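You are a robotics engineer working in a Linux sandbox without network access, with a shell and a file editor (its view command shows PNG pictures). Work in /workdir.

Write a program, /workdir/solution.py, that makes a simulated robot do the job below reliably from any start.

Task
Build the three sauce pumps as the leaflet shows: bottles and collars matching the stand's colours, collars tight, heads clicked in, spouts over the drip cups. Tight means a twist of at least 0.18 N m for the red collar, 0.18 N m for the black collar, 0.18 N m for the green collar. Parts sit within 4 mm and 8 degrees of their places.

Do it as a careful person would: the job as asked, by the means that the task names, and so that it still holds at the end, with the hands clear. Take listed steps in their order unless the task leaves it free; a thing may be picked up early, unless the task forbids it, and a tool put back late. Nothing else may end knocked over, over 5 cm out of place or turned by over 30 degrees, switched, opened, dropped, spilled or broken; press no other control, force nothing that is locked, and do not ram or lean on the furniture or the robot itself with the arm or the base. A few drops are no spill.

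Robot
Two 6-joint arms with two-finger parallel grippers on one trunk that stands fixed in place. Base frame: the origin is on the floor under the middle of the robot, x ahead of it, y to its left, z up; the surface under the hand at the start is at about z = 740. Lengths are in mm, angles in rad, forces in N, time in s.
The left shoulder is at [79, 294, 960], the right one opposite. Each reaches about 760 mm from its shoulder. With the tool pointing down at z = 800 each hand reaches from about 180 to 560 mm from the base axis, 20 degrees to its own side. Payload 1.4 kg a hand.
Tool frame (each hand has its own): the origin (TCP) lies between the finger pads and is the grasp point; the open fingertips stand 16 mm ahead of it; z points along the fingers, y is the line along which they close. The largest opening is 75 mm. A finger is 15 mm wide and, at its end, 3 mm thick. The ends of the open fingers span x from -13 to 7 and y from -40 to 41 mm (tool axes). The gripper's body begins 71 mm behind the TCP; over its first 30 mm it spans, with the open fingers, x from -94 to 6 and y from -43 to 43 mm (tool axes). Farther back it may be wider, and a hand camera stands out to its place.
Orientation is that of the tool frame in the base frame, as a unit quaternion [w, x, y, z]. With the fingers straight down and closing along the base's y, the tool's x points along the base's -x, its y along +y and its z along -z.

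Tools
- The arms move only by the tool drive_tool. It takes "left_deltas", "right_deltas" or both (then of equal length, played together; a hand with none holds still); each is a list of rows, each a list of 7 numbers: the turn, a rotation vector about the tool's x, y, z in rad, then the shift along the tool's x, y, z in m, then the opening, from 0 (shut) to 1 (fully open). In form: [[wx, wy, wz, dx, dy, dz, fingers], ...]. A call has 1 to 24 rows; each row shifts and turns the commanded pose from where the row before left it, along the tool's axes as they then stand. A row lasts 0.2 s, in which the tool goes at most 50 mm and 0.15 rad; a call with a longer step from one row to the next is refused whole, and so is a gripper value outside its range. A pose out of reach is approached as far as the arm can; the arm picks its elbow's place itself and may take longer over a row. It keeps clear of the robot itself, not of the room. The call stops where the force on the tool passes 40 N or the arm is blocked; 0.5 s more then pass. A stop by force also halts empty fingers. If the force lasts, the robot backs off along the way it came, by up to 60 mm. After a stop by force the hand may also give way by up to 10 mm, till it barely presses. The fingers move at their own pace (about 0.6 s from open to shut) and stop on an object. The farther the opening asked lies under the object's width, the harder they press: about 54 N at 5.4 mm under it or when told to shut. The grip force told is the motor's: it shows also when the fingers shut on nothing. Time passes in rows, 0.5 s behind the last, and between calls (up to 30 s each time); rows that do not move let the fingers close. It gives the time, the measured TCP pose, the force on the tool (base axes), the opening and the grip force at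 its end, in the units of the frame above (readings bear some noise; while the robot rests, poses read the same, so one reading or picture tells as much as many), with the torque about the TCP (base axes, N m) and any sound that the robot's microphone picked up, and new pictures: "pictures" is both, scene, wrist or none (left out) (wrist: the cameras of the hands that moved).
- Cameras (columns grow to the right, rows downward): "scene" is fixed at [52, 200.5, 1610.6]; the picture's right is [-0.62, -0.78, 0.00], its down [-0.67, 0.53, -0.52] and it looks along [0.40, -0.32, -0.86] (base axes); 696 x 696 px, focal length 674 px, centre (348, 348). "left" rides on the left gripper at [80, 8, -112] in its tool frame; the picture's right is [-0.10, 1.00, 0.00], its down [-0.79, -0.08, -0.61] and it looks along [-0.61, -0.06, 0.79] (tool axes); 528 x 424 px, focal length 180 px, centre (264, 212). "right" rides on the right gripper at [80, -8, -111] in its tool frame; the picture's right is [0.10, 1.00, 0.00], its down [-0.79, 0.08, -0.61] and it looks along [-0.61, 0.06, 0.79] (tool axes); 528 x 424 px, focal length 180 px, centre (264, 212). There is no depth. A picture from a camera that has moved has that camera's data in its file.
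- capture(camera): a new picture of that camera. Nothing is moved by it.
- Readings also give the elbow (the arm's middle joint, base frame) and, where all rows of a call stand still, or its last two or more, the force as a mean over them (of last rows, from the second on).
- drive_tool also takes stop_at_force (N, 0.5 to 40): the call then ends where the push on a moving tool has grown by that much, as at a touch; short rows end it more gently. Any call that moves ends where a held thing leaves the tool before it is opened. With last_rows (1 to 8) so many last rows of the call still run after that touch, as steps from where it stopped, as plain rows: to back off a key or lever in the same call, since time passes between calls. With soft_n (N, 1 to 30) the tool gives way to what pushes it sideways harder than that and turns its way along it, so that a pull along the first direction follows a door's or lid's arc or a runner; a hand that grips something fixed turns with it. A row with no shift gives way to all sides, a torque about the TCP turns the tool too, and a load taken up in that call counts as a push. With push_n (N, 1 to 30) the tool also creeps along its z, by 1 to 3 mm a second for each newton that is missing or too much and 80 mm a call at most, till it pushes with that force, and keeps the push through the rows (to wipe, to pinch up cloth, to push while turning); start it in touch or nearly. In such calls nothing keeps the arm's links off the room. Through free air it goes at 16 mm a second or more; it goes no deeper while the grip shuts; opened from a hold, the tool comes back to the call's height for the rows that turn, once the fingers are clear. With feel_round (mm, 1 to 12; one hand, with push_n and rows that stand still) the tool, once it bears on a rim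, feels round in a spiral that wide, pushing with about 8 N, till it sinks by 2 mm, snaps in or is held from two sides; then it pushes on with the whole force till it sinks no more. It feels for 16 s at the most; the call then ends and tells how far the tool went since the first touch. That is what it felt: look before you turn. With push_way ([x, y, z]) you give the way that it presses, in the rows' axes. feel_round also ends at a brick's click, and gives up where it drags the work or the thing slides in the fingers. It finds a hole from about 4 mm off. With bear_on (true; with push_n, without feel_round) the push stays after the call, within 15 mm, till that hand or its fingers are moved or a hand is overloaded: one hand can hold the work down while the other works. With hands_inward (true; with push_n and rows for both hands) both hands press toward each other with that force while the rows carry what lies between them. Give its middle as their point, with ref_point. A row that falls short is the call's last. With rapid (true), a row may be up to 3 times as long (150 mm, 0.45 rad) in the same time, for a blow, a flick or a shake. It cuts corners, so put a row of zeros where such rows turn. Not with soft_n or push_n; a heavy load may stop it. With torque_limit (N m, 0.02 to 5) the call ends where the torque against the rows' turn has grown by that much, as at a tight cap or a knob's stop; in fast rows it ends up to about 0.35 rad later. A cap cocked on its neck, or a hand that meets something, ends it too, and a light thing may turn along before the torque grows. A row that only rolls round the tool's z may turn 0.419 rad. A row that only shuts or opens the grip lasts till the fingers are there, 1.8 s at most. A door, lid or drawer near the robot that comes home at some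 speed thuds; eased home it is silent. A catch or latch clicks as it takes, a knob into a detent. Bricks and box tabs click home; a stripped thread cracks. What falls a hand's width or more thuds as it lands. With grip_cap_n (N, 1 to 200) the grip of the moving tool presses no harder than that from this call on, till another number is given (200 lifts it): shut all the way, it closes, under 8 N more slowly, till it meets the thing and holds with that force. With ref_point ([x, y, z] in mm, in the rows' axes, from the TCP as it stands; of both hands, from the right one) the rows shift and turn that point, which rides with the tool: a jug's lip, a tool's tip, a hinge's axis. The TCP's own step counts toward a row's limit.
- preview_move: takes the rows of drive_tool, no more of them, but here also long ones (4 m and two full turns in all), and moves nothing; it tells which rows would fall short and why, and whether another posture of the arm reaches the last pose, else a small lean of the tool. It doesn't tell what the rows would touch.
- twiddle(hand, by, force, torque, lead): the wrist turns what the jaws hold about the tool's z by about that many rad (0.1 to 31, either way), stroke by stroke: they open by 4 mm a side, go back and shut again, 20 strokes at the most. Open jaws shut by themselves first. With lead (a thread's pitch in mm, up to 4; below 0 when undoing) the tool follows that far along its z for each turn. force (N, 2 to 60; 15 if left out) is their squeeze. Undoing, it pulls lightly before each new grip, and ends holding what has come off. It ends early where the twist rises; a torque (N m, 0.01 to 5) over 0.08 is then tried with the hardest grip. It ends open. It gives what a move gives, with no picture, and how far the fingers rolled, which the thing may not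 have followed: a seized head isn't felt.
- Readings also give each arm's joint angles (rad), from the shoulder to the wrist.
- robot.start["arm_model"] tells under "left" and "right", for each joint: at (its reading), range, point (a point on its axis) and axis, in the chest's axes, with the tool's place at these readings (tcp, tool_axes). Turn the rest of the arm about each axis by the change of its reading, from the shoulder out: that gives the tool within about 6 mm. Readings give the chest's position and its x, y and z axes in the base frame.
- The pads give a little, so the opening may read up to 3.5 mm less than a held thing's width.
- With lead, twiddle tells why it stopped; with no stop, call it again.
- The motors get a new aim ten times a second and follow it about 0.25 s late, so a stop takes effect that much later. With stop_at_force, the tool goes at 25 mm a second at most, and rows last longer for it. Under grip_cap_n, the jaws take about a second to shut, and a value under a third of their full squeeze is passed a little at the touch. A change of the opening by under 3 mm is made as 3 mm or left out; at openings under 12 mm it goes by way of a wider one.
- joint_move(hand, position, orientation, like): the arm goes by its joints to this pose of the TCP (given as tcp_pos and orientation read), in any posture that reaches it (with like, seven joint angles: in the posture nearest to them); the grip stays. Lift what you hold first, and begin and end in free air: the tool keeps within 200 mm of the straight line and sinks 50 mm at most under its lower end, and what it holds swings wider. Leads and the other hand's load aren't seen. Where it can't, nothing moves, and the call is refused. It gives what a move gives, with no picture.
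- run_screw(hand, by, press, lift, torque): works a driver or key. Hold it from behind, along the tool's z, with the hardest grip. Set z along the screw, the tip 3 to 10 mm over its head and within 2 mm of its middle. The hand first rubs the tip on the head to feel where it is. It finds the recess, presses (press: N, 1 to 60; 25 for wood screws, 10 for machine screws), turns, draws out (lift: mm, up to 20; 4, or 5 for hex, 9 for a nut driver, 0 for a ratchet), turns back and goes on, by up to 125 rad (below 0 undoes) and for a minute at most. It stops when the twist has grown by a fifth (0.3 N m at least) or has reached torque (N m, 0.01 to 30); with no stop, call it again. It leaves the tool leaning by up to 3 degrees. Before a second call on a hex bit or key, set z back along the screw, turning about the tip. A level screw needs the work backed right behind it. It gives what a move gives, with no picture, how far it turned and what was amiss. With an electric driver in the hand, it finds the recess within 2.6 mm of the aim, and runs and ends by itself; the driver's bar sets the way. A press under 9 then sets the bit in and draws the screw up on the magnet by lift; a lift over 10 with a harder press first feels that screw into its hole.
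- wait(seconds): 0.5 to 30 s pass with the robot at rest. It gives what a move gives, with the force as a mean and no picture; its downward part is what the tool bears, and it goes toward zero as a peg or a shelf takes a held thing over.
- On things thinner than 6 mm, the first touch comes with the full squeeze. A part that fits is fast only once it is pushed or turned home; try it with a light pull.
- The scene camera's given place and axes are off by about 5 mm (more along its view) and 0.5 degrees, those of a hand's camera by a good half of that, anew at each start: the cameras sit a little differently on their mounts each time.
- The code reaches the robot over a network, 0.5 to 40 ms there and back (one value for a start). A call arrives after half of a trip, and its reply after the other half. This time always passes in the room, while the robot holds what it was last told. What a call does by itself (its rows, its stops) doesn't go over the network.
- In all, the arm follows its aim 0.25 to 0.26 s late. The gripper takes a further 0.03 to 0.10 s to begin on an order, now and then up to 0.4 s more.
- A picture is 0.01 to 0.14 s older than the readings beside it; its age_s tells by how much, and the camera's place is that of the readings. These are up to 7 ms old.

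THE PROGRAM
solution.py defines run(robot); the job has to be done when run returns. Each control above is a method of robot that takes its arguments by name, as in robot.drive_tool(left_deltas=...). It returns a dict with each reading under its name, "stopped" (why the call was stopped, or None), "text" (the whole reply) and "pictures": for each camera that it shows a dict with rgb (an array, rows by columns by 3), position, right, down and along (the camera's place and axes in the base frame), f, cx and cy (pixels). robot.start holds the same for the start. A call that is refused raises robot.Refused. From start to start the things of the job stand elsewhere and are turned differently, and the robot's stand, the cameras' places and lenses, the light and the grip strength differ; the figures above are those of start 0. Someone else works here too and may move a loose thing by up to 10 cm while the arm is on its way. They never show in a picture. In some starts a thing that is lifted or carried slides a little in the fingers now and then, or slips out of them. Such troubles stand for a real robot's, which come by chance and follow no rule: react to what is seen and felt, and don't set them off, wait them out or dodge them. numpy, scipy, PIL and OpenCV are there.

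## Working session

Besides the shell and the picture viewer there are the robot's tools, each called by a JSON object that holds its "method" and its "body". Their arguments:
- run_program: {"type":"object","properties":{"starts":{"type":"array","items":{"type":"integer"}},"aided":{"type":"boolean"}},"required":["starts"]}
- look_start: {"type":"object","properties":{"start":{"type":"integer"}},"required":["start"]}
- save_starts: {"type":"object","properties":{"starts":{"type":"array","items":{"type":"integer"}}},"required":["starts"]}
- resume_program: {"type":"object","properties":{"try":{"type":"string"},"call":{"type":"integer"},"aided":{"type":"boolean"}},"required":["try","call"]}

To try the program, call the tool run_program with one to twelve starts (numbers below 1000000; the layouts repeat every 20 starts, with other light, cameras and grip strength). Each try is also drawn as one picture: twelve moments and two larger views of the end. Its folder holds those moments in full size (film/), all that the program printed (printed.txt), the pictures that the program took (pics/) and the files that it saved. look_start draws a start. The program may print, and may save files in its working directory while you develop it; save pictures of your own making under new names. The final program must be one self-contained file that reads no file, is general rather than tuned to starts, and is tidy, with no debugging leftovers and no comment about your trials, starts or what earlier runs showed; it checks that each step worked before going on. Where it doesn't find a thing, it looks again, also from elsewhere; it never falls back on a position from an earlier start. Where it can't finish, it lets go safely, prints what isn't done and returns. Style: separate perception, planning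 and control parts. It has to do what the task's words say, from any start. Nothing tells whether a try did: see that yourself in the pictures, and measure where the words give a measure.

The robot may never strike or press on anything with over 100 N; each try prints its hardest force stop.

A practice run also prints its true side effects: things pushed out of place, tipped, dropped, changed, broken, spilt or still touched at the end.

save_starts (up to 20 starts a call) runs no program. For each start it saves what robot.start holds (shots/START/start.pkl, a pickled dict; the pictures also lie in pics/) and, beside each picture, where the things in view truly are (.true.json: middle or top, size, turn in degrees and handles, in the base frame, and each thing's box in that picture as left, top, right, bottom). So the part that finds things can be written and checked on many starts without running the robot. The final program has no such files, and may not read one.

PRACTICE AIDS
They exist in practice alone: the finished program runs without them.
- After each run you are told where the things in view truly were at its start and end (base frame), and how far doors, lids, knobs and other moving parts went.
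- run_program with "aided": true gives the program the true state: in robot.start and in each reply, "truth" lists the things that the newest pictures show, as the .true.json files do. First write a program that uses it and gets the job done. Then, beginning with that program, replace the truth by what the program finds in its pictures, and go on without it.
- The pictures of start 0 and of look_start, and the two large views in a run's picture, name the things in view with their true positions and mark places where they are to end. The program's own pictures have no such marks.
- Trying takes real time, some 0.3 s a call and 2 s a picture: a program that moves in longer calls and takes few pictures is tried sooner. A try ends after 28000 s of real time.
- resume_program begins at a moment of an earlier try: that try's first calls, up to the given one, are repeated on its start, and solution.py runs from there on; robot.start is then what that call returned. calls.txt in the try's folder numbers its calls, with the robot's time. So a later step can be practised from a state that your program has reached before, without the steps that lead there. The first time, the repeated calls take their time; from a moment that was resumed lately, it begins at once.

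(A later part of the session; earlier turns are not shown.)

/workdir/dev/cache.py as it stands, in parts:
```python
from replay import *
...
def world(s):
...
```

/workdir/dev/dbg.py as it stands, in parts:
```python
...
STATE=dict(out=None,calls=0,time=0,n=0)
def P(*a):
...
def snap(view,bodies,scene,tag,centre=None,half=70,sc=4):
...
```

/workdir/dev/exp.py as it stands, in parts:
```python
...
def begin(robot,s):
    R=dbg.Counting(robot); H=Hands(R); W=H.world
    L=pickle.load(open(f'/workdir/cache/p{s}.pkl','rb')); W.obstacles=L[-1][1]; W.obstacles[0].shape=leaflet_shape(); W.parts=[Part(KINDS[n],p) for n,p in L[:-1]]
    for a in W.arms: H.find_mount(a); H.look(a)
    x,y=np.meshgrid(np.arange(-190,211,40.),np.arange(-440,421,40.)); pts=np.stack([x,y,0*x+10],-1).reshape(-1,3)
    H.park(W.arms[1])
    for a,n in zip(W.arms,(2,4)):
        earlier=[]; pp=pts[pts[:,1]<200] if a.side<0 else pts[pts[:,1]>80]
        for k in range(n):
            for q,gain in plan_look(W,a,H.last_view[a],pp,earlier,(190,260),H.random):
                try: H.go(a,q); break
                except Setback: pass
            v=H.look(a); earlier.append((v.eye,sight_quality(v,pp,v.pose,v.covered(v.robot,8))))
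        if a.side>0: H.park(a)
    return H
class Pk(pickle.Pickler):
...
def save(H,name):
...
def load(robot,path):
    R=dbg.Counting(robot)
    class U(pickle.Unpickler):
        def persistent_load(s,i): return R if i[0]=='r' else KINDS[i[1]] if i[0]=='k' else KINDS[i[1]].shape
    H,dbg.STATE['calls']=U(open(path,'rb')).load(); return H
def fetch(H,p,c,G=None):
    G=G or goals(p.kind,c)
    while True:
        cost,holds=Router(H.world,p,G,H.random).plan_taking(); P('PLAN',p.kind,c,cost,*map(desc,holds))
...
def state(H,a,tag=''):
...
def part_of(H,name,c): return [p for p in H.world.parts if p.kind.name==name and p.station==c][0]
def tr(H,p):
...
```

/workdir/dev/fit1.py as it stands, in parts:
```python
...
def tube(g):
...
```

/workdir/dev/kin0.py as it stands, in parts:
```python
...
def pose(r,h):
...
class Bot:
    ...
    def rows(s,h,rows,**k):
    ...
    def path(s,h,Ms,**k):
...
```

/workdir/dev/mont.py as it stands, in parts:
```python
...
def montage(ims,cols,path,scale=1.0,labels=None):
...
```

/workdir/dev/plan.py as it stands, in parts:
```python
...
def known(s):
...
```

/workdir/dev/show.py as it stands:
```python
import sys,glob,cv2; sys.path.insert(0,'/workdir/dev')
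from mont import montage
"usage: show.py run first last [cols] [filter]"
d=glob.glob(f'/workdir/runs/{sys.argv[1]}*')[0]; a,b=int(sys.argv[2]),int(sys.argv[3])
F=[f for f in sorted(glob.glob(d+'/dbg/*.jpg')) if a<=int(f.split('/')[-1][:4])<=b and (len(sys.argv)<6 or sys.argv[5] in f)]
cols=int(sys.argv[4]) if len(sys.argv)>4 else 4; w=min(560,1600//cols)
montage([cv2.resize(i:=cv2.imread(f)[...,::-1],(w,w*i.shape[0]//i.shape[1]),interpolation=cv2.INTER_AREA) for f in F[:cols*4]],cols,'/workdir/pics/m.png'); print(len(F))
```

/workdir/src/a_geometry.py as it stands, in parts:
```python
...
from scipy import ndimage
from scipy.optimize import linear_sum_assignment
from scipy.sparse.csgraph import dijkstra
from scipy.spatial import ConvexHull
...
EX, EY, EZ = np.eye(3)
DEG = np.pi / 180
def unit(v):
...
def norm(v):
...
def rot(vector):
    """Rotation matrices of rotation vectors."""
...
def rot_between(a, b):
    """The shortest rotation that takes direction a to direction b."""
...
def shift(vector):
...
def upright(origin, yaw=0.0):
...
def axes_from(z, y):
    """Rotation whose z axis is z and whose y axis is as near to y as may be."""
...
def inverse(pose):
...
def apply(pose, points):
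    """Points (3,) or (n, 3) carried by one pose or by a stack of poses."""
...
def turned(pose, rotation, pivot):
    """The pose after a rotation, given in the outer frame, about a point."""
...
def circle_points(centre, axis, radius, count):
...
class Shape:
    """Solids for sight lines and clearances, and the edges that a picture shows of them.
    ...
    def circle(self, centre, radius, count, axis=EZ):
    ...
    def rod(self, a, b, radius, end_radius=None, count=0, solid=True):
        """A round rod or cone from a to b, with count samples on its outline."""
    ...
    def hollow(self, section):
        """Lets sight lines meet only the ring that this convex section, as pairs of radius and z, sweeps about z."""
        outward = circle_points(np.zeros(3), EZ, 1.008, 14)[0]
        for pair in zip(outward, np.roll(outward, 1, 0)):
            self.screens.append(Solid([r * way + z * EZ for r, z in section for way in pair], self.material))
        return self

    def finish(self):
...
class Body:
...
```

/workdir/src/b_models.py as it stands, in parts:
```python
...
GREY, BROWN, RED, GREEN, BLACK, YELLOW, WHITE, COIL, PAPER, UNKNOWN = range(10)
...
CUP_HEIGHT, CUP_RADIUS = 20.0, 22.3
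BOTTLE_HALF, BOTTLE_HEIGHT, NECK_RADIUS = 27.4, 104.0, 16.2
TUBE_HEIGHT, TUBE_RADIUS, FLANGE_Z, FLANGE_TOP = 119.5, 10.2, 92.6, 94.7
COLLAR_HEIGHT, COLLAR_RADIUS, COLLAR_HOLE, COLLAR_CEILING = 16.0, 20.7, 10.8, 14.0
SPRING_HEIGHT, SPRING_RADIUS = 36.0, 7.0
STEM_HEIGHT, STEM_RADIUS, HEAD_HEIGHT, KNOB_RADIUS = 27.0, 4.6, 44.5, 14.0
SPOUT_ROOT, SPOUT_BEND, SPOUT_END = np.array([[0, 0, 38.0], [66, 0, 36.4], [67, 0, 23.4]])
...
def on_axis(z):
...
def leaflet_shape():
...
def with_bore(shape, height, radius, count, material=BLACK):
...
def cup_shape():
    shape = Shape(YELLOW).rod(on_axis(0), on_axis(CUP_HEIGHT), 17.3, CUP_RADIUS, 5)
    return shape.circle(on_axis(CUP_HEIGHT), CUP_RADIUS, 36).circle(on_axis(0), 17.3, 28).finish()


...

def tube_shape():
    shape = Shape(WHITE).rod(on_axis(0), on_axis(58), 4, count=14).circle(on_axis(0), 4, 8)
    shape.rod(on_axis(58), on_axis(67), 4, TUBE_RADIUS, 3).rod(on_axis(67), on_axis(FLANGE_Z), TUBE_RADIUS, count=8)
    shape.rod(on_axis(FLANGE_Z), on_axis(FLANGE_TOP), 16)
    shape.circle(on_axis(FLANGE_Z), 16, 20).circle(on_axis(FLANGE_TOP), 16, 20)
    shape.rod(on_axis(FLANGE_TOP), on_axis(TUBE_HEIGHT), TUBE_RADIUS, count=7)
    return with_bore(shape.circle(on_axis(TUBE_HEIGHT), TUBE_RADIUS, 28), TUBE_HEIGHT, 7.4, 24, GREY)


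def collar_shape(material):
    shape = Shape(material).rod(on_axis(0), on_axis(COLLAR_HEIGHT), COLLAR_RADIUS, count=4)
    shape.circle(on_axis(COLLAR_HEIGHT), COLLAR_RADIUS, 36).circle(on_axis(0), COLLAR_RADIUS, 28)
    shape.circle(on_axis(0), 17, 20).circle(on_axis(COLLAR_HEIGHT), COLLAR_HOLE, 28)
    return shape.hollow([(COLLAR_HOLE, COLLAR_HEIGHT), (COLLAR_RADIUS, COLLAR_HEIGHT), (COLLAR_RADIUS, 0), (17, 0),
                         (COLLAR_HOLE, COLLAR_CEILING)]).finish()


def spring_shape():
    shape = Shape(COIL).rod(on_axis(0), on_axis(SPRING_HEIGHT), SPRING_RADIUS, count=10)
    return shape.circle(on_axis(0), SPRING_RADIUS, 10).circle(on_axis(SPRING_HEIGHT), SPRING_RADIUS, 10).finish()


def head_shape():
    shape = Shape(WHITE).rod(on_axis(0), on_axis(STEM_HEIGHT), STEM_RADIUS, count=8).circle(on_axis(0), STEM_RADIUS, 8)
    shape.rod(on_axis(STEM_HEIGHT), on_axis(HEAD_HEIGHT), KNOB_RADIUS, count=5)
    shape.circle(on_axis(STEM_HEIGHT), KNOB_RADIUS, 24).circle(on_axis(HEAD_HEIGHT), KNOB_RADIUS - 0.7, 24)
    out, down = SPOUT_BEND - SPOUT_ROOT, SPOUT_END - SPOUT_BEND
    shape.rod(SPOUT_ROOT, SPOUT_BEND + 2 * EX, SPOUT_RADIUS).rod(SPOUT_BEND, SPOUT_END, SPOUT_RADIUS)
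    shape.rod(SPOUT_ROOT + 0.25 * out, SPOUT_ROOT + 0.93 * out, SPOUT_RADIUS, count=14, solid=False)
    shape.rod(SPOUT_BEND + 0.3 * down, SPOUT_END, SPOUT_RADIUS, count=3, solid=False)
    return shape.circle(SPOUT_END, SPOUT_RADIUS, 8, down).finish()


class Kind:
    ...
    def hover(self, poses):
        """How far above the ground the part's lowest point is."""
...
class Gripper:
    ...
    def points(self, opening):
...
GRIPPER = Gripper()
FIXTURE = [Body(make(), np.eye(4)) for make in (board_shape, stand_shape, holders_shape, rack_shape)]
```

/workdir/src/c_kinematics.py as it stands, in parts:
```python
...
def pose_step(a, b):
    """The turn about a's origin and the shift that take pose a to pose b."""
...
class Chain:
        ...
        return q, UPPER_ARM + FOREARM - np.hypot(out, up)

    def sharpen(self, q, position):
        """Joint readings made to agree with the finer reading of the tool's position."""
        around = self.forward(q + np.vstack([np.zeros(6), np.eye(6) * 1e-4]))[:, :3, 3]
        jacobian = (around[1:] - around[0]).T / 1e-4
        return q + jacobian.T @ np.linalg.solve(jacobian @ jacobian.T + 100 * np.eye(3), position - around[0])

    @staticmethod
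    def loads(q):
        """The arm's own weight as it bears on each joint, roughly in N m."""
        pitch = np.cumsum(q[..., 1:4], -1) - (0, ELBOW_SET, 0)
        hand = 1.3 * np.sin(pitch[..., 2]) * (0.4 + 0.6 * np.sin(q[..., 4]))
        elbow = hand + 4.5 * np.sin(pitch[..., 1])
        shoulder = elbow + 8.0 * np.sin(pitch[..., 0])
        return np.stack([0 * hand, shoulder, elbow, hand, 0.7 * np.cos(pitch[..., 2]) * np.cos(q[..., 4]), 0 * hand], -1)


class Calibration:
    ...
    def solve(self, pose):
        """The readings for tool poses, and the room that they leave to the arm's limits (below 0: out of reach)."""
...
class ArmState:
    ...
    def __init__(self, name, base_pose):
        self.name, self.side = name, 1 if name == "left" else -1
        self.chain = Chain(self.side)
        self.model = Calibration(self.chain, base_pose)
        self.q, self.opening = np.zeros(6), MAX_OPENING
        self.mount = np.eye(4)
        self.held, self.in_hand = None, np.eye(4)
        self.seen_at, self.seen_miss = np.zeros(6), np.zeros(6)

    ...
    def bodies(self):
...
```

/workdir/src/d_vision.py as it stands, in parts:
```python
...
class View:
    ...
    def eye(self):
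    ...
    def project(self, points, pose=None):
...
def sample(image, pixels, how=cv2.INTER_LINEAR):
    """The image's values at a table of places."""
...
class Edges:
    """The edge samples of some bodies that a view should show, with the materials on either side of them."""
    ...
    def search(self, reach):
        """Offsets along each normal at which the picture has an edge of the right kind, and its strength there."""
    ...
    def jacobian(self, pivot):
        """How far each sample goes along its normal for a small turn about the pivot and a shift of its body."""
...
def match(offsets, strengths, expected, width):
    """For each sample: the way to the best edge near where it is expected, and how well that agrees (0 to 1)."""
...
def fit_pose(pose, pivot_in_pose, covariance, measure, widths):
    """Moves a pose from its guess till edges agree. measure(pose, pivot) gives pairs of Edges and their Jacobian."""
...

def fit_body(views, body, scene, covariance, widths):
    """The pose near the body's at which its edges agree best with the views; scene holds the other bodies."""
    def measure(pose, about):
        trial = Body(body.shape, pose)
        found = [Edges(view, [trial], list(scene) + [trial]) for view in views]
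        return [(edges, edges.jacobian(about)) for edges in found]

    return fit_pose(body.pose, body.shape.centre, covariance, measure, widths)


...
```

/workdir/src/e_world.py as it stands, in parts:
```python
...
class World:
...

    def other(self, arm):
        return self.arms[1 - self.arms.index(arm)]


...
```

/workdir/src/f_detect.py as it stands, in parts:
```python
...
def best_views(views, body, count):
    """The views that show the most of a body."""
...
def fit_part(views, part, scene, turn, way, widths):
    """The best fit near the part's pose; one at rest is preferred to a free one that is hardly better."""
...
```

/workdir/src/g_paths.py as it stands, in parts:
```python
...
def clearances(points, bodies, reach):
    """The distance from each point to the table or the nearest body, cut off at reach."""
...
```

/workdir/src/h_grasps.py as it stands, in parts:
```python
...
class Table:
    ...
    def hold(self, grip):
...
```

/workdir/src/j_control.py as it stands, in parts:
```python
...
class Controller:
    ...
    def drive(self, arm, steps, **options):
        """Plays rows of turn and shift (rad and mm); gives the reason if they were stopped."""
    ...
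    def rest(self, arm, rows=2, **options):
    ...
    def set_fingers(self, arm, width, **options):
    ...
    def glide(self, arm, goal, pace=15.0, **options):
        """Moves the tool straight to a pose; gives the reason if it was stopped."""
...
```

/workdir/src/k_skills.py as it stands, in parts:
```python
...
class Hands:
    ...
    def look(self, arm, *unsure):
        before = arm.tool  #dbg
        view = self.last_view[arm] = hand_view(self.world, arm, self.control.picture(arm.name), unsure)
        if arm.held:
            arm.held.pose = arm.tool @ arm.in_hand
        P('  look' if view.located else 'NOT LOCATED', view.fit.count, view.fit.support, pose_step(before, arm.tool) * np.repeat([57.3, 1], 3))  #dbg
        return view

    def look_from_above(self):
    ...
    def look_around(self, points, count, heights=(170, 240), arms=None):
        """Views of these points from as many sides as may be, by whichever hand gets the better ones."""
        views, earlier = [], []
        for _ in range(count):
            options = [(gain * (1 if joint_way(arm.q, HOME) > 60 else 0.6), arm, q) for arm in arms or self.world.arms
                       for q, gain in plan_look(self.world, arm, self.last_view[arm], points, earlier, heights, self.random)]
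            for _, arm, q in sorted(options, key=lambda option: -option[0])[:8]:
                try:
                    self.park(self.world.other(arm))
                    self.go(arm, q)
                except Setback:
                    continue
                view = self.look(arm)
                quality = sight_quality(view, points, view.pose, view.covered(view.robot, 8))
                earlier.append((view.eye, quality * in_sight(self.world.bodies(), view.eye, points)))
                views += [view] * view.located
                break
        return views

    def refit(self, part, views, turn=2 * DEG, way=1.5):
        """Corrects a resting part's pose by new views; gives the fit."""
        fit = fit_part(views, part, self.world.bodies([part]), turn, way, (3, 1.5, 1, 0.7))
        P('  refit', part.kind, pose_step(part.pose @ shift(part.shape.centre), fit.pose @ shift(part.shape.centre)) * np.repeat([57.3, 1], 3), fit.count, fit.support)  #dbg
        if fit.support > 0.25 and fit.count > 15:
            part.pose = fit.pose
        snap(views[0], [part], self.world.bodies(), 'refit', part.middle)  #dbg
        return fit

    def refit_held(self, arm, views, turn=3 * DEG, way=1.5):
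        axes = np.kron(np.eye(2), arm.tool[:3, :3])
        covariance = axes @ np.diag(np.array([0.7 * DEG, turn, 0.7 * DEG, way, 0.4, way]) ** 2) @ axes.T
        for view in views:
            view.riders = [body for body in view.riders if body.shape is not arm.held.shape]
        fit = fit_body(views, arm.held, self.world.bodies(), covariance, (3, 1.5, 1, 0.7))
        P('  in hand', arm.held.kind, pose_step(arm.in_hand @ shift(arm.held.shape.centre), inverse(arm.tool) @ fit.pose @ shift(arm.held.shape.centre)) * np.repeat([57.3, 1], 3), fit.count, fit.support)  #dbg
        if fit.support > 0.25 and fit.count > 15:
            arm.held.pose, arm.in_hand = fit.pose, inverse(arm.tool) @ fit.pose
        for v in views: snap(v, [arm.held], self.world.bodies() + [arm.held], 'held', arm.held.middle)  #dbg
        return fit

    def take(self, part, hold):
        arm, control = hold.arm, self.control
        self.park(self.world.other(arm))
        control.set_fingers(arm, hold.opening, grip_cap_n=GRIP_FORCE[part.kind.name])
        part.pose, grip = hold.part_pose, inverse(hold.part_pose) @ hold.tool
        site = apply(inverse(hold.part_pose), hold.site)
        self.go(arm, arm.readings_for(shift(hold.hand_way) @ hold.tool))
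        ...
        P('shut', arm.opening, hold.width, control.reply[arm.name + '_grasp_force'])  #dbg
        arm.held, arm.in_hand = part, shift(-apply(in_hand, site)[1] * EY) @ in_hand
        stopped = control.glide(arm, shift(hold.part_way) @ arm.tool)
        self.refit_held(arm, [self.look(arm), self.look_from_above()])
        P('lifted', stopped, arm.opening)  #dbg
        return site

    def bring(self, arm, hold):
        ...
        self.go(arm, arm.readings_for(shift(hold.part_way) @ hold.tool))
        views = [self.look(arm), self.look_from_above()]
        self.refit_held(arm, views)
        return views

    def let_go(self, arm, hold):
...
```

```bash
cd /workdir && python - <<'E'
s=open('src/a_geometry.py').read()
s=s.replace('''        outward = circle_points(np.zeros(3), EZ, 1.008, 14)[0]
        for pair in zip(outward, np.roll(outward, 1, 0)):
''','''        outward = circle_points(np.zeros(3), EZ, 1.012, 16)[0]
        for pair in zip(outward, outward @ rot(0.48 * EZ)):
''')
open('src/a_geometry.py','w').write(s)
s=open('src/d_vision.py').read()
s=s.replace('''def fit_body(views, body, scene, covariance, widths):''','''def fit_body(views, body, scene, covariance, widths, pivot=None):''')
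s=s.replace("return fit_pose(body.pose, body.shape.centre, covariance, measure, widths)","return fit_pose(body.pose, body.shape.centre if pivot is None else pivot, covariance, measure, widths)")
open('src/d_vision.py','w').write(s)
s=open('src/e_world.py').read()
s=s.replace('''    if arm.held:
        view.riders.append(Body(arm.held.shape, tool_in_camera @ arm.in_hand))
''','''    if arm.held:
        scene = scene + [Body(arm.held.shape, arm.tool @ arm.in_hand)]
''').replace('''    def other(self, arm):''','''    def all_but(self, part):
        """Everything else that may hide a part, held things too."""
        return FIXTURE + self.obstacles + [p for p in self.parts if p is not part]

    def other(self, arm):''')
open('src/e_world.py','w').write(s)
s=open('src/k_skills.py').read()
a=s.index('    def refit_held'); b=s.index('    def take(')
s=s[:a]+'''    def refit_held(self, arm, view, depth=0.05):
        """Corrects the held part's pose in the hand; depth is how far it may go along the line of sight."""
        part, tool = arm.held, arm.tool[:3, :3]
        sight = axes_from(apply(part.pose, arm.site) - view.eye, tool[:, 1])
        covariance = block_diag(tool * np.square([0.7, 3, 0.7]) @ tool.T * DEG ** 2,
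                                sight * np.square([1.5, 0.5, depth]) @ sight.T)
        fit = fit_body([view], part, self.world.all_but(part), covariance, (3, 1.5, 1, 0.7), arm.site)
        P('  in hand', part.kind, pose_step(arm.in_hand @ shift(arm.site), inverse(arm.tool) @ fit.pose @ shift(arm.site)) * np.repeat([57.3, 1], 3), fit.count, fit.support)  #dbg
        if fit.support > 0.25 and fit.count > 15:
            part.pose, arm.in_hand = fit.pose, inverse(arm.tool) @ fit.pose
        return fit

    def refit_seated(self, part, view, point, way=1.5):
        """Corrects the place of a part that stands plumb at a known height."""
        covariance = np.diag(np.square([0.003, 0.003, 0.03, way, way, 0.05]))
        fit = fit_body([view], part, self.world.all_but(part), covariance, (2.5, 1.2, 0.7, 0.6), point)
        P('  seated', part.kind, apply(fit.pose, point) - apply(part.pose, point), fit.count, fit.support)  #dbg
        if fit.support > 0.2 and fit.count > 8:
            part.pose = fit.pose
        return fit

'''+s[b:]
s=s.replace("self.world.bodies([part]), turn","self.world.all_but(part), turn")
s=s.replace('''        arm.held, arm.in_hand = part, shift(-apply(in_hand, site)[1] * EY) @ in_hand
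        stopped = control.glide(arm, shift(hold.part_way) @ arm.tool)
        self.refit_held(arm, [self.look(arm), self.look_from_above()])
''','''        level = apply(part.pose, site)[2]
        arm.held, arm.site, arm.in_hand = part, site, shift(-apply(in_hand, site)[1] * EY) @ in_hand
        view = self.look(arm)
        self.refit_held(arm, view)
        self.set_depth(arm, view, site, level)
        stopped = control.glide(arm, shift(hold.part_way) @ arm.tool)
        view = self.look(arm)
        self.refit_held(arm, view)
        snap(view, [part], self.world.all_but(None), 'held', part.middle)  #dbg
''').replace('''        views = [self.look(arm), self.look_from_above()]
        self.refit_held(arm, views)
        return views
''','''        view = self.look(arm)
        self.refit_held(arm, view)
        return view
''').replace('''    def take(self''','''    @staticmethod
    def set_depth(arm, view, point, level):
        """Moves the held part along the line of sight till this point of it lies at a level that is known."""
        sight = apply(arm.held.pose, point) - view.eye
        rise = np.clip(level - apply(arm.held.pose, point)[2], -6, 6)
        P('  depth', rise, unit(sight))  #dbg
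        arm.held.pose = shift(rise * sight * sight[2] / (sight[2] ** 2 + 0.02 * sight @ sight)) @ arm.held.pose
        arm.in_hand = inverse(arm.tool) @ arm.held.pose

    def take(self''')
open('src/k_skills.py','w').write(s)
s=open('src/a_geometry.py').read()
s=s.replace("from scipy.optimize import linear_sum_assignment\n","from scipy.linalg import block_diag\n")
open('src/a_geometry.py','w').write(s)
s=open('src/c_kinematics.py').read()
s=s.replace("self.held, self.in_hand = None, np.eye(4)","self.held, self.site, self.in_hand = None, np.zeros(3), np.eye(4)")
open('src/c_kinematics.py','w').write(s)
s=open('dev/exp.py').read()
s=s.replace("    H,dbg.STATE['calls']=U(open(path,'rb')).load(); return H","""    H,dbg.STATE['calls']=U(open(path,'rb')).load()
    for b in H.world.obstacles:
        if not hasattr(b.shape,'screens'): b.shape.screens=b.shape.solids
    return H""").replace("W.obstacles[0].shape=leaflet_shape();","W.obstacles[0].shape=leaflet_shape(); [setattr(b.shape,'screens',b.shape.solids) for b in W.obstacles];")
s+='''
def plumb(pose,point,axis=None):
    axis=pose[:3,2]*np.sign(pose[2,2]) if axis is None else axis
    return turned(pose,rot_between(axis,EZ),apply(pose,point))
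def thread(H,a,tip,target,mouth,tol=.4,push=3):
    C=H.control; p=a.held
    def measure(tag):
        v=H.look(a); H.refit_held(a,v); H.refit_seated(target,v,mouth); miss=apply(target.pose,mouth)-apply(p.pose,tip)
        P('MISS',tag,miss); snap(v,[p,target],H.world.all_but(None),tag,apply(p.pose,tip),40,7); return v,miss
    for attempt in range(6):
        for k in range(5):
            miss=apply(target.pose,mouth)-apply(p.pose,tip)
            C.glide(a,shift(miss+3*EZ)@plumb(p.pose,tip)@inverse(a.in_hand)); v,miss=measure('aim')
            if norm(miss[:2])<tol and abs(miss[2]+3)<1.5: break
        z0=a.tool[2,3]; C.rest(a,5,push_n=push,push_way=list(map(float,a.tool[:3,:3].T@-EZ))); state(H,a,'pushed'); P(tr(H,p),tr(H,target))
        v,miss=measure('pushed')
        if miss[2]>5.5: return True
        H.set_depth(a,v,tip,apply(target.pose,mouth)[2])
        C.glide(a,shift(2*EZ)@a.tool)
'''
open('dev/exp.py','w').write(s)
E
cat > solution.py <<'E'
import sys; sys.path[:0]=['/workdir/src','/workdir/dev']
from exp import *
def run(robot):
    H=load(robot,'/workdir/runs/016_start0/over.pkl'); C=H.control; a=H.world.arms[1]; p=a.held; tube=part_of(H,'tube','red')
    a.site=on_axis(9); tube.pose=upright((57.5,80.5,18.9))
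    thread(H,a,on_axis(COLLAR_CEILING),tube,on_axis(TUBE_HEIGHT)); save(H,'in')
E
```

```text
(no output)
```

{"method": "resume_program", "body": {"try": "016_start0", "call": 223, "aided": true}}

```text
start 0: the program ran to its end; ended at 244 s after 8 calls; force stops 0; side effects: pu collar chilli is still touched; picture: runs/020_start0/film.png
truly, at the start (base frame, mm): red bottle middle [504.0, 114.0, 802.0], turned 72.0 degrees; pump tube middle [582.0, -368.0, 765.0], turned 13.0 degrees; spring middle [673.0, -444.0, 758.0], turned 175.0 degrees; drip cup middle [320.0, -197.0, 756.0], turned 167.0 degrees; black bottle middle [608.0, 36.0, 802.0], turned 72.0 degrees; pump tube middle [410.0, -356.0, 762.0], turned -51.0 degrees; spring middle [672.0, -324.0, 747.0], turned -90.0 degrees; drip cup middle [469.0, 10.0, 760.0], turned 178.0 degrees; green bottle middle [610.0, 115.0, 802.0], turned -90.0 degrees; pump tube middle [615.0, -500.0, 816.0], turned -90.0 degrees; spring middle [471.0, -542.0, 768.0], turned -133.0 degrees; drip cup middle [365.0, 26.0, 760.0], turned -90.0 degrees; red collar middle [359.0, 131.0, 758.0], turned -92.0 degrees; pump head middle [377.0, -428.0, 760.0], turned -178.0 degrees; black collar middle [301.0, -17.0, 748.0], turned 26.0 degrees; pump head middle [383.0, -271.0, 760.0], turned 85.0 degrees
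truly, at the end (base frame, mm): red bottle middle [546.0, -109.0, 810.0], turned 0.0 degrees; pump tube middle [584.0, -368.0, 765.0], turned 13.0 degrees; spring middle [673.0, -444.0, 758.0], turned 175.0 degrees; drip cup middle [319.0, -197.0, 756.0], turned 167.0 degrees; black bottle middle [545.0, -190.0, 810.0], turned 89.0 degrees; pump tube middle [547.0, -109.0, 828.0], turned 55.0 degrees; drip cup middle [479.0, -110.0, 768.0], turned 8.0 degrees; green bottle middle [544.0, -269.0, 810.0], turned -90.0 degrees; pump tube middle [545.0, -269.0, 828.0], turned -21.0 degrees; drip cup middle [365.0, 26.0, 760.0], turned -90.0 degrees; red collar middle [548.0, -108.0, 880.0], turned -124.0 degrees; pump head middle [377.0, -428.0, 760.0], turned -178.0 degrees; black collar middle [301.0, -17.0, 748.0], turned 26.0 degrees; pump head middle [383.0, -271.0, 760.0], turned 85.0 degrees; green collar middle [430.0, 136.0, 758.0], turned -90.0 degrees; pump stand middle [510.0, -190.0, 772.0], turned -90.0 degrees
```

```bash
cd /workdir && d=$(ls -d runs/*|tail -1); cat $d/out.txt | cut -c1-250; tail -5 $d/printed.txt; python dev/show.py ${d#runs/} 205 300 4
```

```text
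[ 225   242s cpu   1]   look 325 0.7 [ 0.   0.2  0.  -0.2 -0.1 -1.2]
[ 225   242s cpu   1]   in hand red collar [-0.1 -0.1 -0.   0.  -0.2  0. ] 41 0.83
[ 225   242s cpu   1]   seated tube [ 1.6 -0.7  0. ] 43 0.53
[ 225   242s cpu   1] MISS aim [ 1.6  0.1 -0.1]
[ 227   242s cpu   1]   look 323 0.69 [ 0.1 -0.   0.   0.3  0.3  0.9]
[ 227   242s cpu   1]   in hand red collar [-0.  -0.3 -0.  -0.1  0.  -0. ] 38 0.83
[ 227   242s cpu   1]   seated tube [-0.1  0.3  0. ] 53 0.42
[ 227   242s cpu   1] MISS aim [-0.3 -0.2 -3.3]
[ 228   244s cpu   1] pushed part [ 60.   80.6 116.9] tilt [ 0.3 -0.4] F [0.1 0.3 1.6] T [0.0, 0.05, -0.01] op 40.3 41.8 
[ 230   244s cpu   1] (array([ 58.,  82., 130.]), 1, -124.0, [872.0, 888.0]) (array([57., 81., 78.]), 0, 55.0, [768.0, 888.0])
[ 231   244s cpu   1]   look 319 0.68 [-0.  -0.   0.  -0.2  0.3  0.5]
[ 231   244s cpu   1]   in hand red collar [-0.   0.4 -0.  -0.  -0.1 -0. ] 42 0.78
[ 231   244s cpu   1]   seated tube [ 1.  -0.4  0. ] 44 0.51
[ 231   244s cpu   1] MISS pushed [ 0.1 -1.3  7. ]
[ 231   244s cpu   1] SAVED in
3
```

View /workdir/pics/m.png

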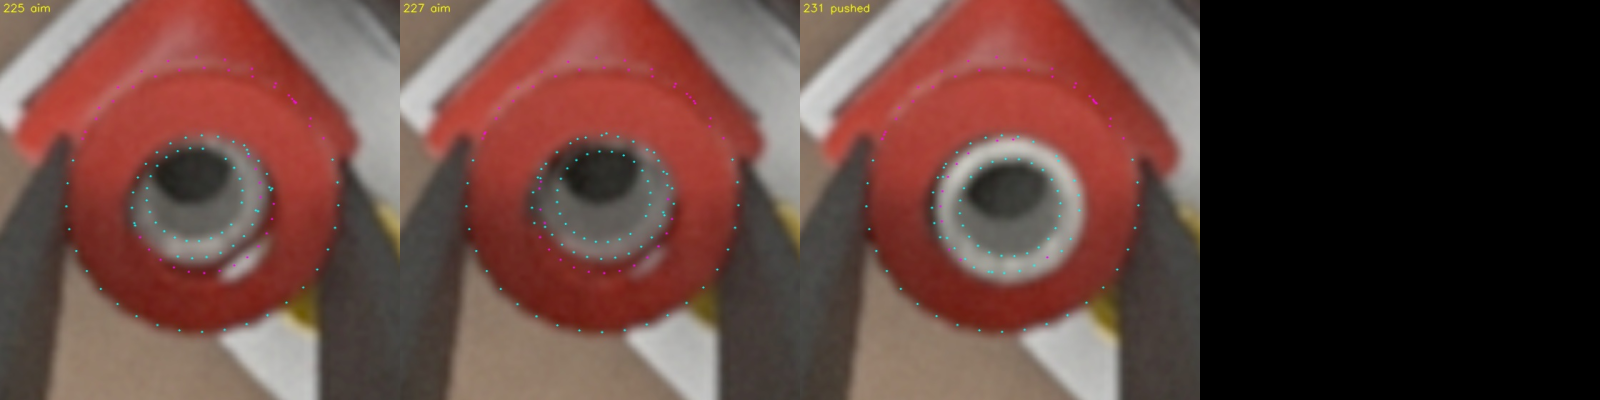

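```bash
cd /tmp/w && cat > t.py <<'E'
import sys; sys.path[:0]=['/workdir/src','/workdir/dev']
from exp import *
from mont import montage
class R: start={}
ims=[]
for f,z,c in (('020_start0/in',138.2,(57.5,81)),('016_start0/on',141,(58.5,80)),('015_start0/tube',138.2,(55,-79))):
    H=load(R(),f'/workdir/runs/{f}.pkl'); a=H.world.arms[1]; v=H.last_view[a]; print(v.eye,unit(np.r_[c,z]-v.eye))
    x,y=np.meshgrid(np.arange(26,-26,-.1),np.arange(26,-26,-.1),indexing='ij'); Pn=np.stack([x+c[0],y+c[1],0*x+z],-1)
    im=sample(v.rgb,v.project(Pn)[0],cv2.INTER_CUBIC).copy()
    for r in (7.4,10.2,20.7):
        for t in np.arange(0,6.28,.2): cv2.circle(im,(int(260+r*10*np.cos(t)),int(260+r*10*np.sin(t))),1,(0,255,255),-1)
    ims.append(im)
montage(ims,3,'/workdir/pics/m.png')
E
python t.py
```

```text
[ 89.6  61.2 265.9] [-0.2  0.1 -1. ]
[ 88.9  62.1 269.1] [-0.2  0.1 -1. ]
[ -44.8 -205.4  197.9] [ 0.6  0.7 -0.3]
```

View /workdir/pics/m.png

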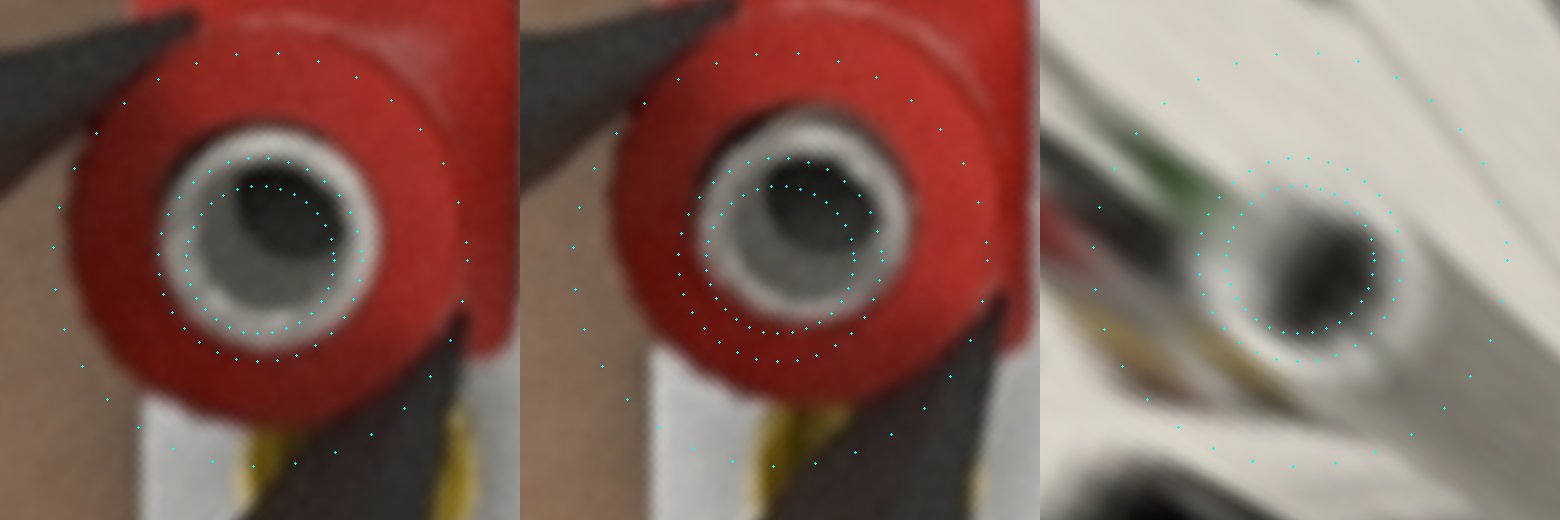

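```bash
cd /workdir && python - <<'E'
import json,glob
S={}
for f in glob.glob('shots/*/pics/000_scene.true.json'):
    for t in json.load(open(f))['things']: S.setdefault(t['name'],set()).add(tuple(t['size']))
for k,v in S.items(): print(k,v)
E
cat > dev/dims.py <<'E'
"regresses edge offsets of model circles/rods over the cached surveys"
from plan import *
from collections import defaultdict
def fix(W):
    for b in W.obstacles+[b for v in W.views for b in v.riders+v.others]:
        if not hasattr(b.shape,'screens'): b.shape.screens=b.shape.solids
def run(s):
    W=known(s); fix(W); out=[]
    for p in W.parts:
        if p.kind.name=='bottle' : continue
        scene=W.all_but(p); V=[v for v in best_views(W.views[1:-1],p,7) if norm(v.eye-p.middle)<300]
        if len(V)<3: continue
        f=fit_part(V,p,scene,.03,1.5,(1.5,1,.7)); p.pose=f.pose
        if f.support<.5: continue
        ed=p.shape.edges; rod=ed[:,6]>0; rows=np.vstack([ed[~rod],ed[rod],ed[rod]]); R=[]
        for v in V:
            e=Edges(v,[p],scene+[p])
            if not len(e): continue
            o,st=e.search(3); m,ag=match(o,st,np.zeros(len(e)),1.2); J=e.jacobian(p.middle); loc=apply(inverse(p.pose),e.points)
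            for k in np.flatnonzero((ag>.3)&e.telling):
                r=rows[e.index[k]]; sl=J[k,3:]@p.pose[:3,:3]
                if r[6]>0: terms={f'rod r{r[6]:.1f}' if not r[7] else 'cone':sl@unit(loc[k]-r[:3])}
                elif norm(r[:2])<25: g=f'r{norm(r[:2]):.1f} z{r[2]:.1f}'; terms={g+' dr':sl@unit(loc[k]*(1,1,0)),g+' dz':sl[2]}
                else: continue
                R.append((J[k],terms,m[k],ag[k]))
        out.append((p.kind.name+(' black' if p.kind.colour=='black' else ''),R,abs(p.kind.hover(p.pose))<.5))
    return out
if __name__=='__main__':
    from multiprocessing import Pool
    with Pool(2) as Pl: D=sum(Pl.map(run,range(20)),[])
    for name in sorted({d[0] for d in D}):
        G=sorted({g for d in D if d[0]==name for r in d[1] for g in r[1]}); A=np.eye(len(G))*4.; b=np.zeros(len(G)); n=0
        for _,R,rest in [d for d in D if d[0]==name]:
            J=np.array([np.r_[r[0],[r[1].get(g,0) for g in G]] for r in R]); w=np.array([r[3] for r in R]); m=np.array([r[2] for r in R])
            N=J.T@(J*w[:,None]); y=J.T@(w*m); N[:6,:6]+=np.diag(np.r_[.05,.05,.1,3,3,.3 if rest else 3]**-2.); K=N[6:,:6]@np.linalg.inv(N[:6,:6])
            A+=N[6:,6:]-K@N[:6,6:]; b+=y[6:]-K@y[:6]; n+=1
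        x=np.linalg.solve(A,b); sd=np.sqrt(np.linalg.inv(A).diagonal())
        print(name,n,'; '.join(f'{g} {a:+.2f}' for g,a,s in zip(G,x,sd) if s<.3))
E
export OMP_NUM_THREADS=1 OPENBLAS_NUM_THREADS=1; time python dev/dims.py
```

```text
red bottle {(55.0, 55.0, 104.0)}
pump tube {(32.0, 32.0, 120.0)}
spring {(14.0, 13.0, 36.0)}
drip cup {(44.0, 44.0, 20.0)}
black bottle {(55.0, 55.0, 104.0)}
green bottle {(55.0, 55.0, 104.0)}
red collar {(42.0, 42.0, 16.0)}
pump head {(28.0, 86.0, 45.0)}
black collar {(42.0, 42.0, 16.0)}
green collar {(42.0, 42.0, 16.0)}
drip cup 1 cone -0.03; r22.3 z20.0 dr -0.15
head 10 r13.3 z44.5 dr -0.42; r13.3 z44.5 dz -0.07; r14.0 z27.0 dr -0.61; r14.0 z27.0 dz -0.04; r4.6 z0.0 dr -0.31; r4.6 z0.0 dz +0.20; rod r14.0 -0.06; rod r4.1 +0.06; rod r4.6 +0.24
spring 12 r7.0 z0.0 dr -0.20; r7.0 z0.0 dz +0.26; r7.0 z36.0 dr -0.11; r7.0 z36.0 dz -0.47; rod r7.0 -0.20
tube 8 cone +0.05; r10.2 z119.5 dr +0.11; r10.2 z119.5 dz -0.25; r16.0 z92.6 dr +0.18; r16.0 z92.6 dz +0.37; r16.0 z94.7 dr +0.29; r16.0 z94.7 dz +0.11; r4.0 z0.0 dr -0.15; r4.0 z0.0 dz +0.08; r7.4 z119.5 dr +0.29; r7.4 z119.5 dz -0.32; rod r10.2 +0.41; rod r4.0 +0.01
real	0m3.444s
user	0m5.469s
sys	0m0.278s
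```

```bash
cd /workdir && export OMP_NUM_THREADS=1 OPENBLAS_NUM_THREADS=1; sed -i 's/p.middle)<300\]/p.middle)<400]/; s/if len(V)<3: continue/if len(V)<2: continue/' dev/dims.py; python dev/dims.py; cd /tmp/w; cat > t.py <<'E'
import cv2,glob,sys; sys.path.insert(0,'/workdir/dev')
from mont import montage
F=[f for f in sorted(glob.glob('/workdir/runs/016_start0/pics/*_right.png'))][-6:-2]; print(F)
montage([cv2.resize(cv2.imread(f)[150:250,215:315,::-1],None,fx=7,fy=7,interpolation=cv2.INTER_LANCZOS4) for f in F[:3:2]],2,'/workdir/pics/m.png')
E
python t.py
```

```text
collar 39 r10.8 z16.0 dr +0.01; r10.8 z16.0 dz -0.04; r17.0 z0.0 dr +0.62; r20.7 z0.0 dr -0.57; r20.7 z0.0 dz +0.94; r20.7 z16.0 dr -0.39; r20.7 z16.0 dz -0.72; rod r20.7 -0.31
collar black 14 r10.8 z16.0 dr -0.07; r17.0 z0.0 dr +0.48; r20.7 z0.0 dr -0.37; r20.7 z0.0 dz +0.79; r20.7 z16.0 dr -0.06; r20.7 z16.0 dz -1.37; rod r20.7 -0.09
drip cup 57 cone +0.14; r17.3 z0.0 dr +0.52; r17.3 z0.0 dz +0.43; r22.3 z20.0 dr +0.10; r22.3 z20.0 dz +0.07
head 54 r13.3 z44.5 dr -0.39; r13.3 z44.5 dz -0.19; r14.0 z27.0 dr -0.73; r14.0 z27.0 dz +0.04; r4.6 z0.0 dr -0.37; r4.6 z0.0 dz +0.18; rod r14.0 -0.06; rod r4.1 -0.05; rod r4.6 +0.20
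spring 40 r7.0 z0.0 dr -0.18; r7.0 z0.0 dz +0.28; r7.0 z36.0 dr -0.07; r7.0 z36.0 dz -0.53; rod r7.0 -0.17
tube 54 cone -0.23; r10.2 z119.5 dr +0.19; r10.2 z119.5 dz -0.18; r16.0 z92.6 dr +0.12; r16.0 z92.6 dz +0.54; r16.0 z94.7 dr +0.32; r16.0 z94.7 dz +0.32; r4.0 z0.0 dr -0.49; r4.0 z0.0 dz +0.02; r7.4 z119.5 dr +0.15; r7.4 z119.5 dz -0.50; rod r10.2 +0.35; rod r4.0 -0.15
['/workdir/runs/016_start0/pics/226_right.png', '/workdir/runs/016_start0/pics/230_right.png', '/workdir/runs/016_start0/pics/236_right.png', '/workdir/runs/016_start0/pics/239_right.png']
```

View /workdir/pics/m.png

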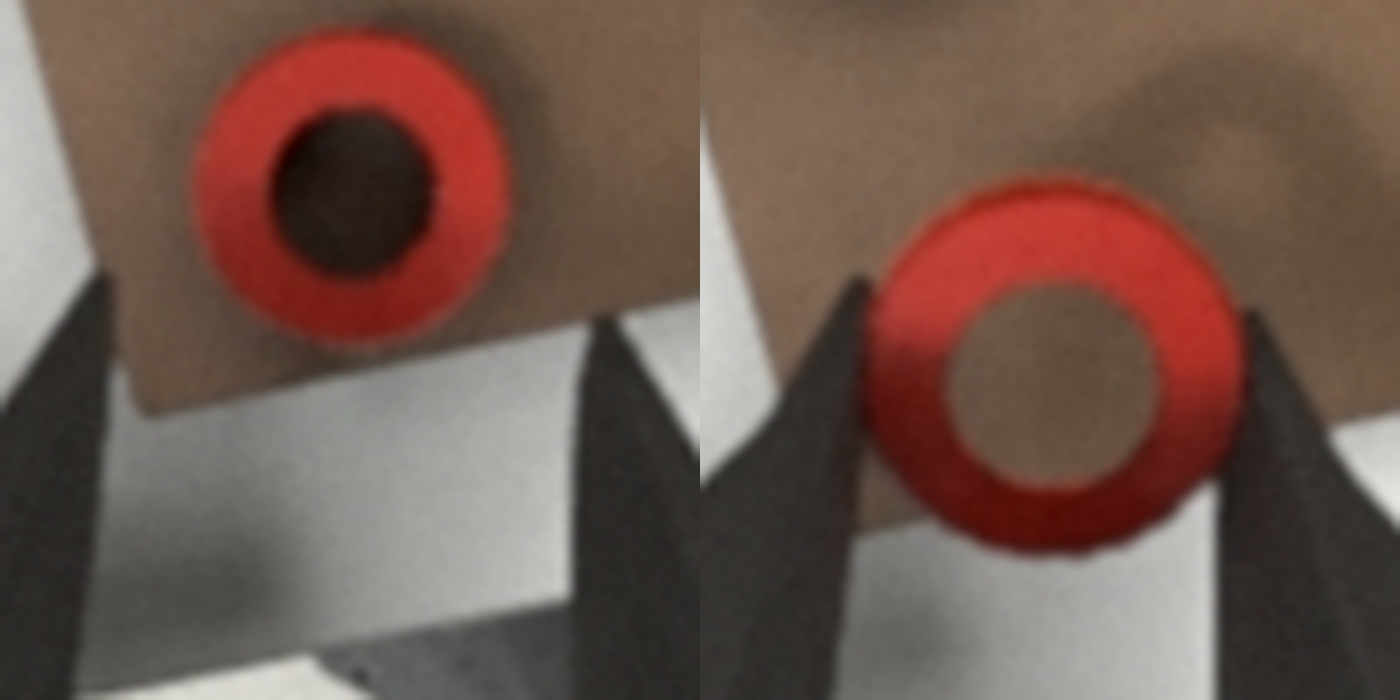

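```bash
cd /workdir && python - <<'E'
s=open('src/b_models.py').read()
a=s.index('def tube_shape'); b=s.index('    out, down = SPOUT_BEND')
s=s[:a]+'''def tube_shape():
    shape = Shape(WHITE).rod(on_axis(0), on_axis(58), 4, count=14).circle(on_axis(0), 3.7, 8)
    shape.rod(on_axis(58), on_axis(67), 4, TUBE_RADIUS, 3).rod(on_axis(67), on_axis(FLANGE_Z), TUBE_RADIUS, count=8)
    shape.rod(on_axis(FLANGE_Z), on_axis(FLANGE_TOP), 16.1)
    shape.circle(on_axis(FLANGE_Z), 16.1, 20).circle(on_axis(FLANGE_TOP), 16.1, 20)
    shape.rod(on_axis(FLANGE_TOP), on_axis(TUBE_HEIGHT), TUBE_RADIUS, count=7)
    return with_bore(shape.circle(on_axis(TUBE_HEIGHT), TUBE_RADIUS, 28), TUBE_HEIGHT, BORE_RADIUS, 24, GREY)


def collar_shape(material):
    shape = Shape(material).rod(on_axis(0), on_axis(COLLAR_HEIGHT), COLLAR_RADIUS, count=4)
    shape.circle(on_axis(15.3), 20.2, 36).circle(on_axis(0.7), 20.2, 28)
    shape.circle(on_axis(0), 17.5, 20).circle(on_axis(COLLAR_HEIGHT), COLLAR_HOLE, 28)
    return shape.hollow([(COLLAR_HOLE, COLLAR_HEIGHT), (19.5, COLLAR_HEIGHT), (20.2, 15.3), (20.2, 0.7), (19.5, 0),
                         (17.5, 0), (COLLAR_HOLE, COLLAR_CEILING)]).finish()


def spring_shape():
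    shape = Shape(COIL).rod(on_axis(0), on_axis(SPRING_HEIGHT), SPRING_RADIUS, count=10)
    return shape.circle(on_axis(0.4), SPRING_RADIUS, 12).circle(on_axis(SPRING_HEIGHT - 0.4), SPRING_RADIUS, 12).finish()


def head_shape():
    shape = Shape(WHITE).rod(on_axis(0), on_axis(STEM_HEIGHT), STEM_RADIUS, count=8).circle(on_axis(0.2), 4.3, 8)
    shape.rod(on_axis(STEM_HEIGHT), on_axis(HEAD_HEIGHT), KNOB_RADIUS, count=5)
    shape.circle(on_axis(STEM_HEIGHT), 13.4, 24).circle(on_axis(HEAD_HEIGHT), 13, 24)
'''+s[b:]
s=s.replace("TUBE_HEIGHT, TUBE_RADIUS, FLANGE_Z, FLANGE_TOP = 119.5, 10.2, 92.6, 94.7","TUBE_HEIGHT, TUBE_RADIUS, BORE_RADIUS, FLANGE_Z, FLANGE_TOP = 119.4, 10.4, 7.5, 93.0, 95.0")
s=s.replace("= 16.0, 20.7, 10.8, 14.0","= 16.0, 20.5, 11.0, 14.0").replace("SPRING_RADIUS = 36.0, 7.0","SPRING_RADIUS = 36.0, 6.85").replace("27.0, 4.6, 44.5, 14.0","27.0, 4.75, 44.5, 14.0")
s=s.replace("17.3, CUP_RADIUS, 5)","17.6, CUP_RADIUS, 5)").replace("circle(on_axis(0), 17.3, 28)","circle(on_axis(0), 17.6, 28)")
open('src/b_models.py','w').write(s)
E
cat >> dev/exp.py <<'E'
def arc(H,a,centre,tool,ignore,opening):
    ang=np.arange(-36,37)*5*DEG; T=np.array([turned(tool,rot(t*EZ),centre) for t in ang]); q,room=a.model.solve(T)
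    cl=clearances(apply(T,GRIPPER.points(opening)),H.world.bodies(ignore),10).min(1); ok=(room>.05)&(cl>2)
    lo=hi=36
    while lo>0 and ok[lo-1]: lo-=1
    while hi<72 and ok[hi+1]: hi+=1
    return ang[lo],ang[hi]
def swing(H,a,centre,by,step=.12,down=0,**o):
    n=int(np.ceil(abs(by)/step)); ax=a.tool[:3,:3].T@EZ
    return H.control.drive(a,np.tile(np.r_[ax*by/n,-ax*down/n],(n,1)),ref_point=list(map(float,apply(inverse(a.tool),centre))),**o)
def downway(a): return list(map(float,a.tool[:3,:3].T@-EZ))
E
cat > solution.py <<'E'
import sys; sys.path[:0]=['/workdir/src','/workdir/dev']
from exp import *
def run(robot):
    H=load(robot,'/workdir/runs/020_start0/in.pkl'); C=H.control; a=H.world.arms[1]; p=a.held; tube=part_of(H,'tube','red'); b=part_of(H,'bottle','red')
    v=H.last_view[a]; H.set_depth(a,v,on_axis(0),122)
    C.rest(a,12,push_n=4,push_way=downway(a)); state(H,a,'pushed'); P(tr(H,p),tr(H,tube),tr(H,b))
    v=H.look(a); H.refit_held(a,v); state(H,a); snap(v,[p],H.world.all_but(None),'down',p.middle,60,5); save(H,'down')
    for stroke in range(6):
        lo,hi=arc(H,a,p.middle,a.tool,[p,tube,b],50); P('arc',lo/DEG,hi/DEG)
        if hi>.2:
            C.set_fingers(a,50); C.rest(a,1); swing(H,a,p.middle,hi); C.set_fingers(a,0,grip_cap_n=20); C.rest(a,1); state(H,a,'regrip'); P(tr(H,p))
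        n=int((hi-lo)/.5)
        for k in range(n):
            st=swing(H,a,p.middle,-.5,push_n=4,push_way=downway(a),torque_limit=.25); state(H,a,f'turn {st}'); P('     ',tr(H,p),tr(H,b)[2])
            if st: save(H,'stop'); return
E
```

```text
(no output)
```

{"method": "resume_program", "body": {"try": "020_start0", "call": 231, "aided": true}}

```text
start 0: the program ran to its end; ended at 247 s after 5 calls; force stops 0; side effects: pu collar chilli is still touched; picture: runs/021_start0/film.png
truly, at the start (base frame, mm): red bottle middle [504.0, 114.0, 802.0], turned 72.0 degrees; pump tube middle [582.0, -368.0, 765.0], turned 13.0 degrees; spring middle [673.0, -444.0, 758.0], turned 175.0 degrees; drip cup middle [320.0, -197.0, 756.0], turned 167.0 degrees; black bottle middle [608.0, 36.0, 802.0], turned 72.0 degrees; pump tube middle [410.0, -356.0, 762.0], turned -51.0 degrees; spring middle [672.0, -324.0, 747.0], turned -90.0 degrees; drip cup middle [469.0, 10.0, 760.0], turned 178.0 degrees; green bottle middle [610.0, 115.0, 802.0], turned -90.0 degrees; pump tube middle [615.0, -500.0, 816.0], turned -90.0 degrees; spring middle [471.0, -542.0, 768.0], turned -133.0 degrees; drip cup middle [365.0, 26.0, 760.0], turned -90.0 degrees; red collar middle [359.0, 131.0, 758.0], turned -92.0 degrees; pump head middle [377.0, -428.0, 760.0], turned -178.0 degrees; black collar middle [301.0, -17.0, 748.0], turned 26.0 degrees; pump head middle [383.0, -271.0, 760.0], turned 85.0 degrees
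truly, at the end (base frame, mm): red bottle middle [546.0, -110.0, 810.0], turned 0.0 degrees; pump tube middle [584.0, -368.0, 765.0], turned 13.0 degrees; spring middle [673.0, -444.0, 758.0], turned 175.0 degrees; drip cup middle [319.0, -197.0, 756.0], turned 167.0 degrees; black bottle middle [545.0, -190.0, 810.0], turned 89.0 degrees; pump tube middle [547.0, -110.0, 828.0], turned 56.0 degrees; drip cup middle [479.0, -110.0, 768.0], turned 8.0 degrees; green bottle middle [544.0, -269.0, 810.0], turned -90.0 degrees; pump tube middle [545.0, -269.0, 828.0], turned -21.0 degrees; spring middle [471.0, -542.0, 768.0], turned -133.0 degrees; drip cup middle [365.0, 26.0, 760.0], turned -90.0 degrees; red collar middle [548.0, -110.0, 870.0], turned -123.0 degrees; pump head middle [377.0, -428.0, 760.0], turned -178.0 degrees; black collar middle [301.0, -17.0, 748.0], turned 26.0 degrees; pump head middle [383.0, -271.0, 760.0], turned 85.0 degrees; green collar middle [430.0, 136.0, 758.0], turned -90.0 degrees
```

```bash
cd /workdir && d=$(ls -d runs/*|tail -1); cat $d/out.txt | cut -c1-330; tail -5 $d/printed.txt
```

```text
[ 231     0s cpu   0]   depth 4.62 [-0.2  0.1 -1. ]
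[ 232   247s cpu   0] pushed part [ 61.6  78.4 111.3] tilt [-0.4  0.8] F [0.2 2.6 5.3] T [-0.02, 0.25, -0.09] op 40.3 41.9 
[ 235   247s cpu   1] (array([ 58.,  80., 120.]), 1, -123.0, [862.0, 879.0]) (array([57., 80., 78.]), 1, 56.0, [768.0, 889.0]) (array([56., 80., 60.]), 0, 0.0, [758.0, 862.0])
[ 236   247s cpu   1]   look 308 0.7 [ 0.  -0.1 -0.  -0.2  0.6  0.7]
[ 236   247s cpu   1]   in hand red collar [-0.2  2.  -0.1  0.   0.1  0. ] 38 0.73
[ 236   247s cpu   1]  part [ 61.6  78.7 112. ] tilt [-1.7  2.4] F [0.2 2.6 5.3] T [-0.02, 0.25, -0.09] op 40.3 41.9 
[ 236   247s cpu   1] SAVED down
[ 236   247s cpu   1] arc -10.0 10.0
[ 236   247s cpu   1] arc -10.0 10.0
[ 236   247s cpu   1] arc -10.0 10.0
[ 236   247s cpu   1] arc -10.0 10.0
[ 236   247s cpu   1] arc -10.0 10.0
[ 236   247s cpu   1] arc -10.0 10.0
```

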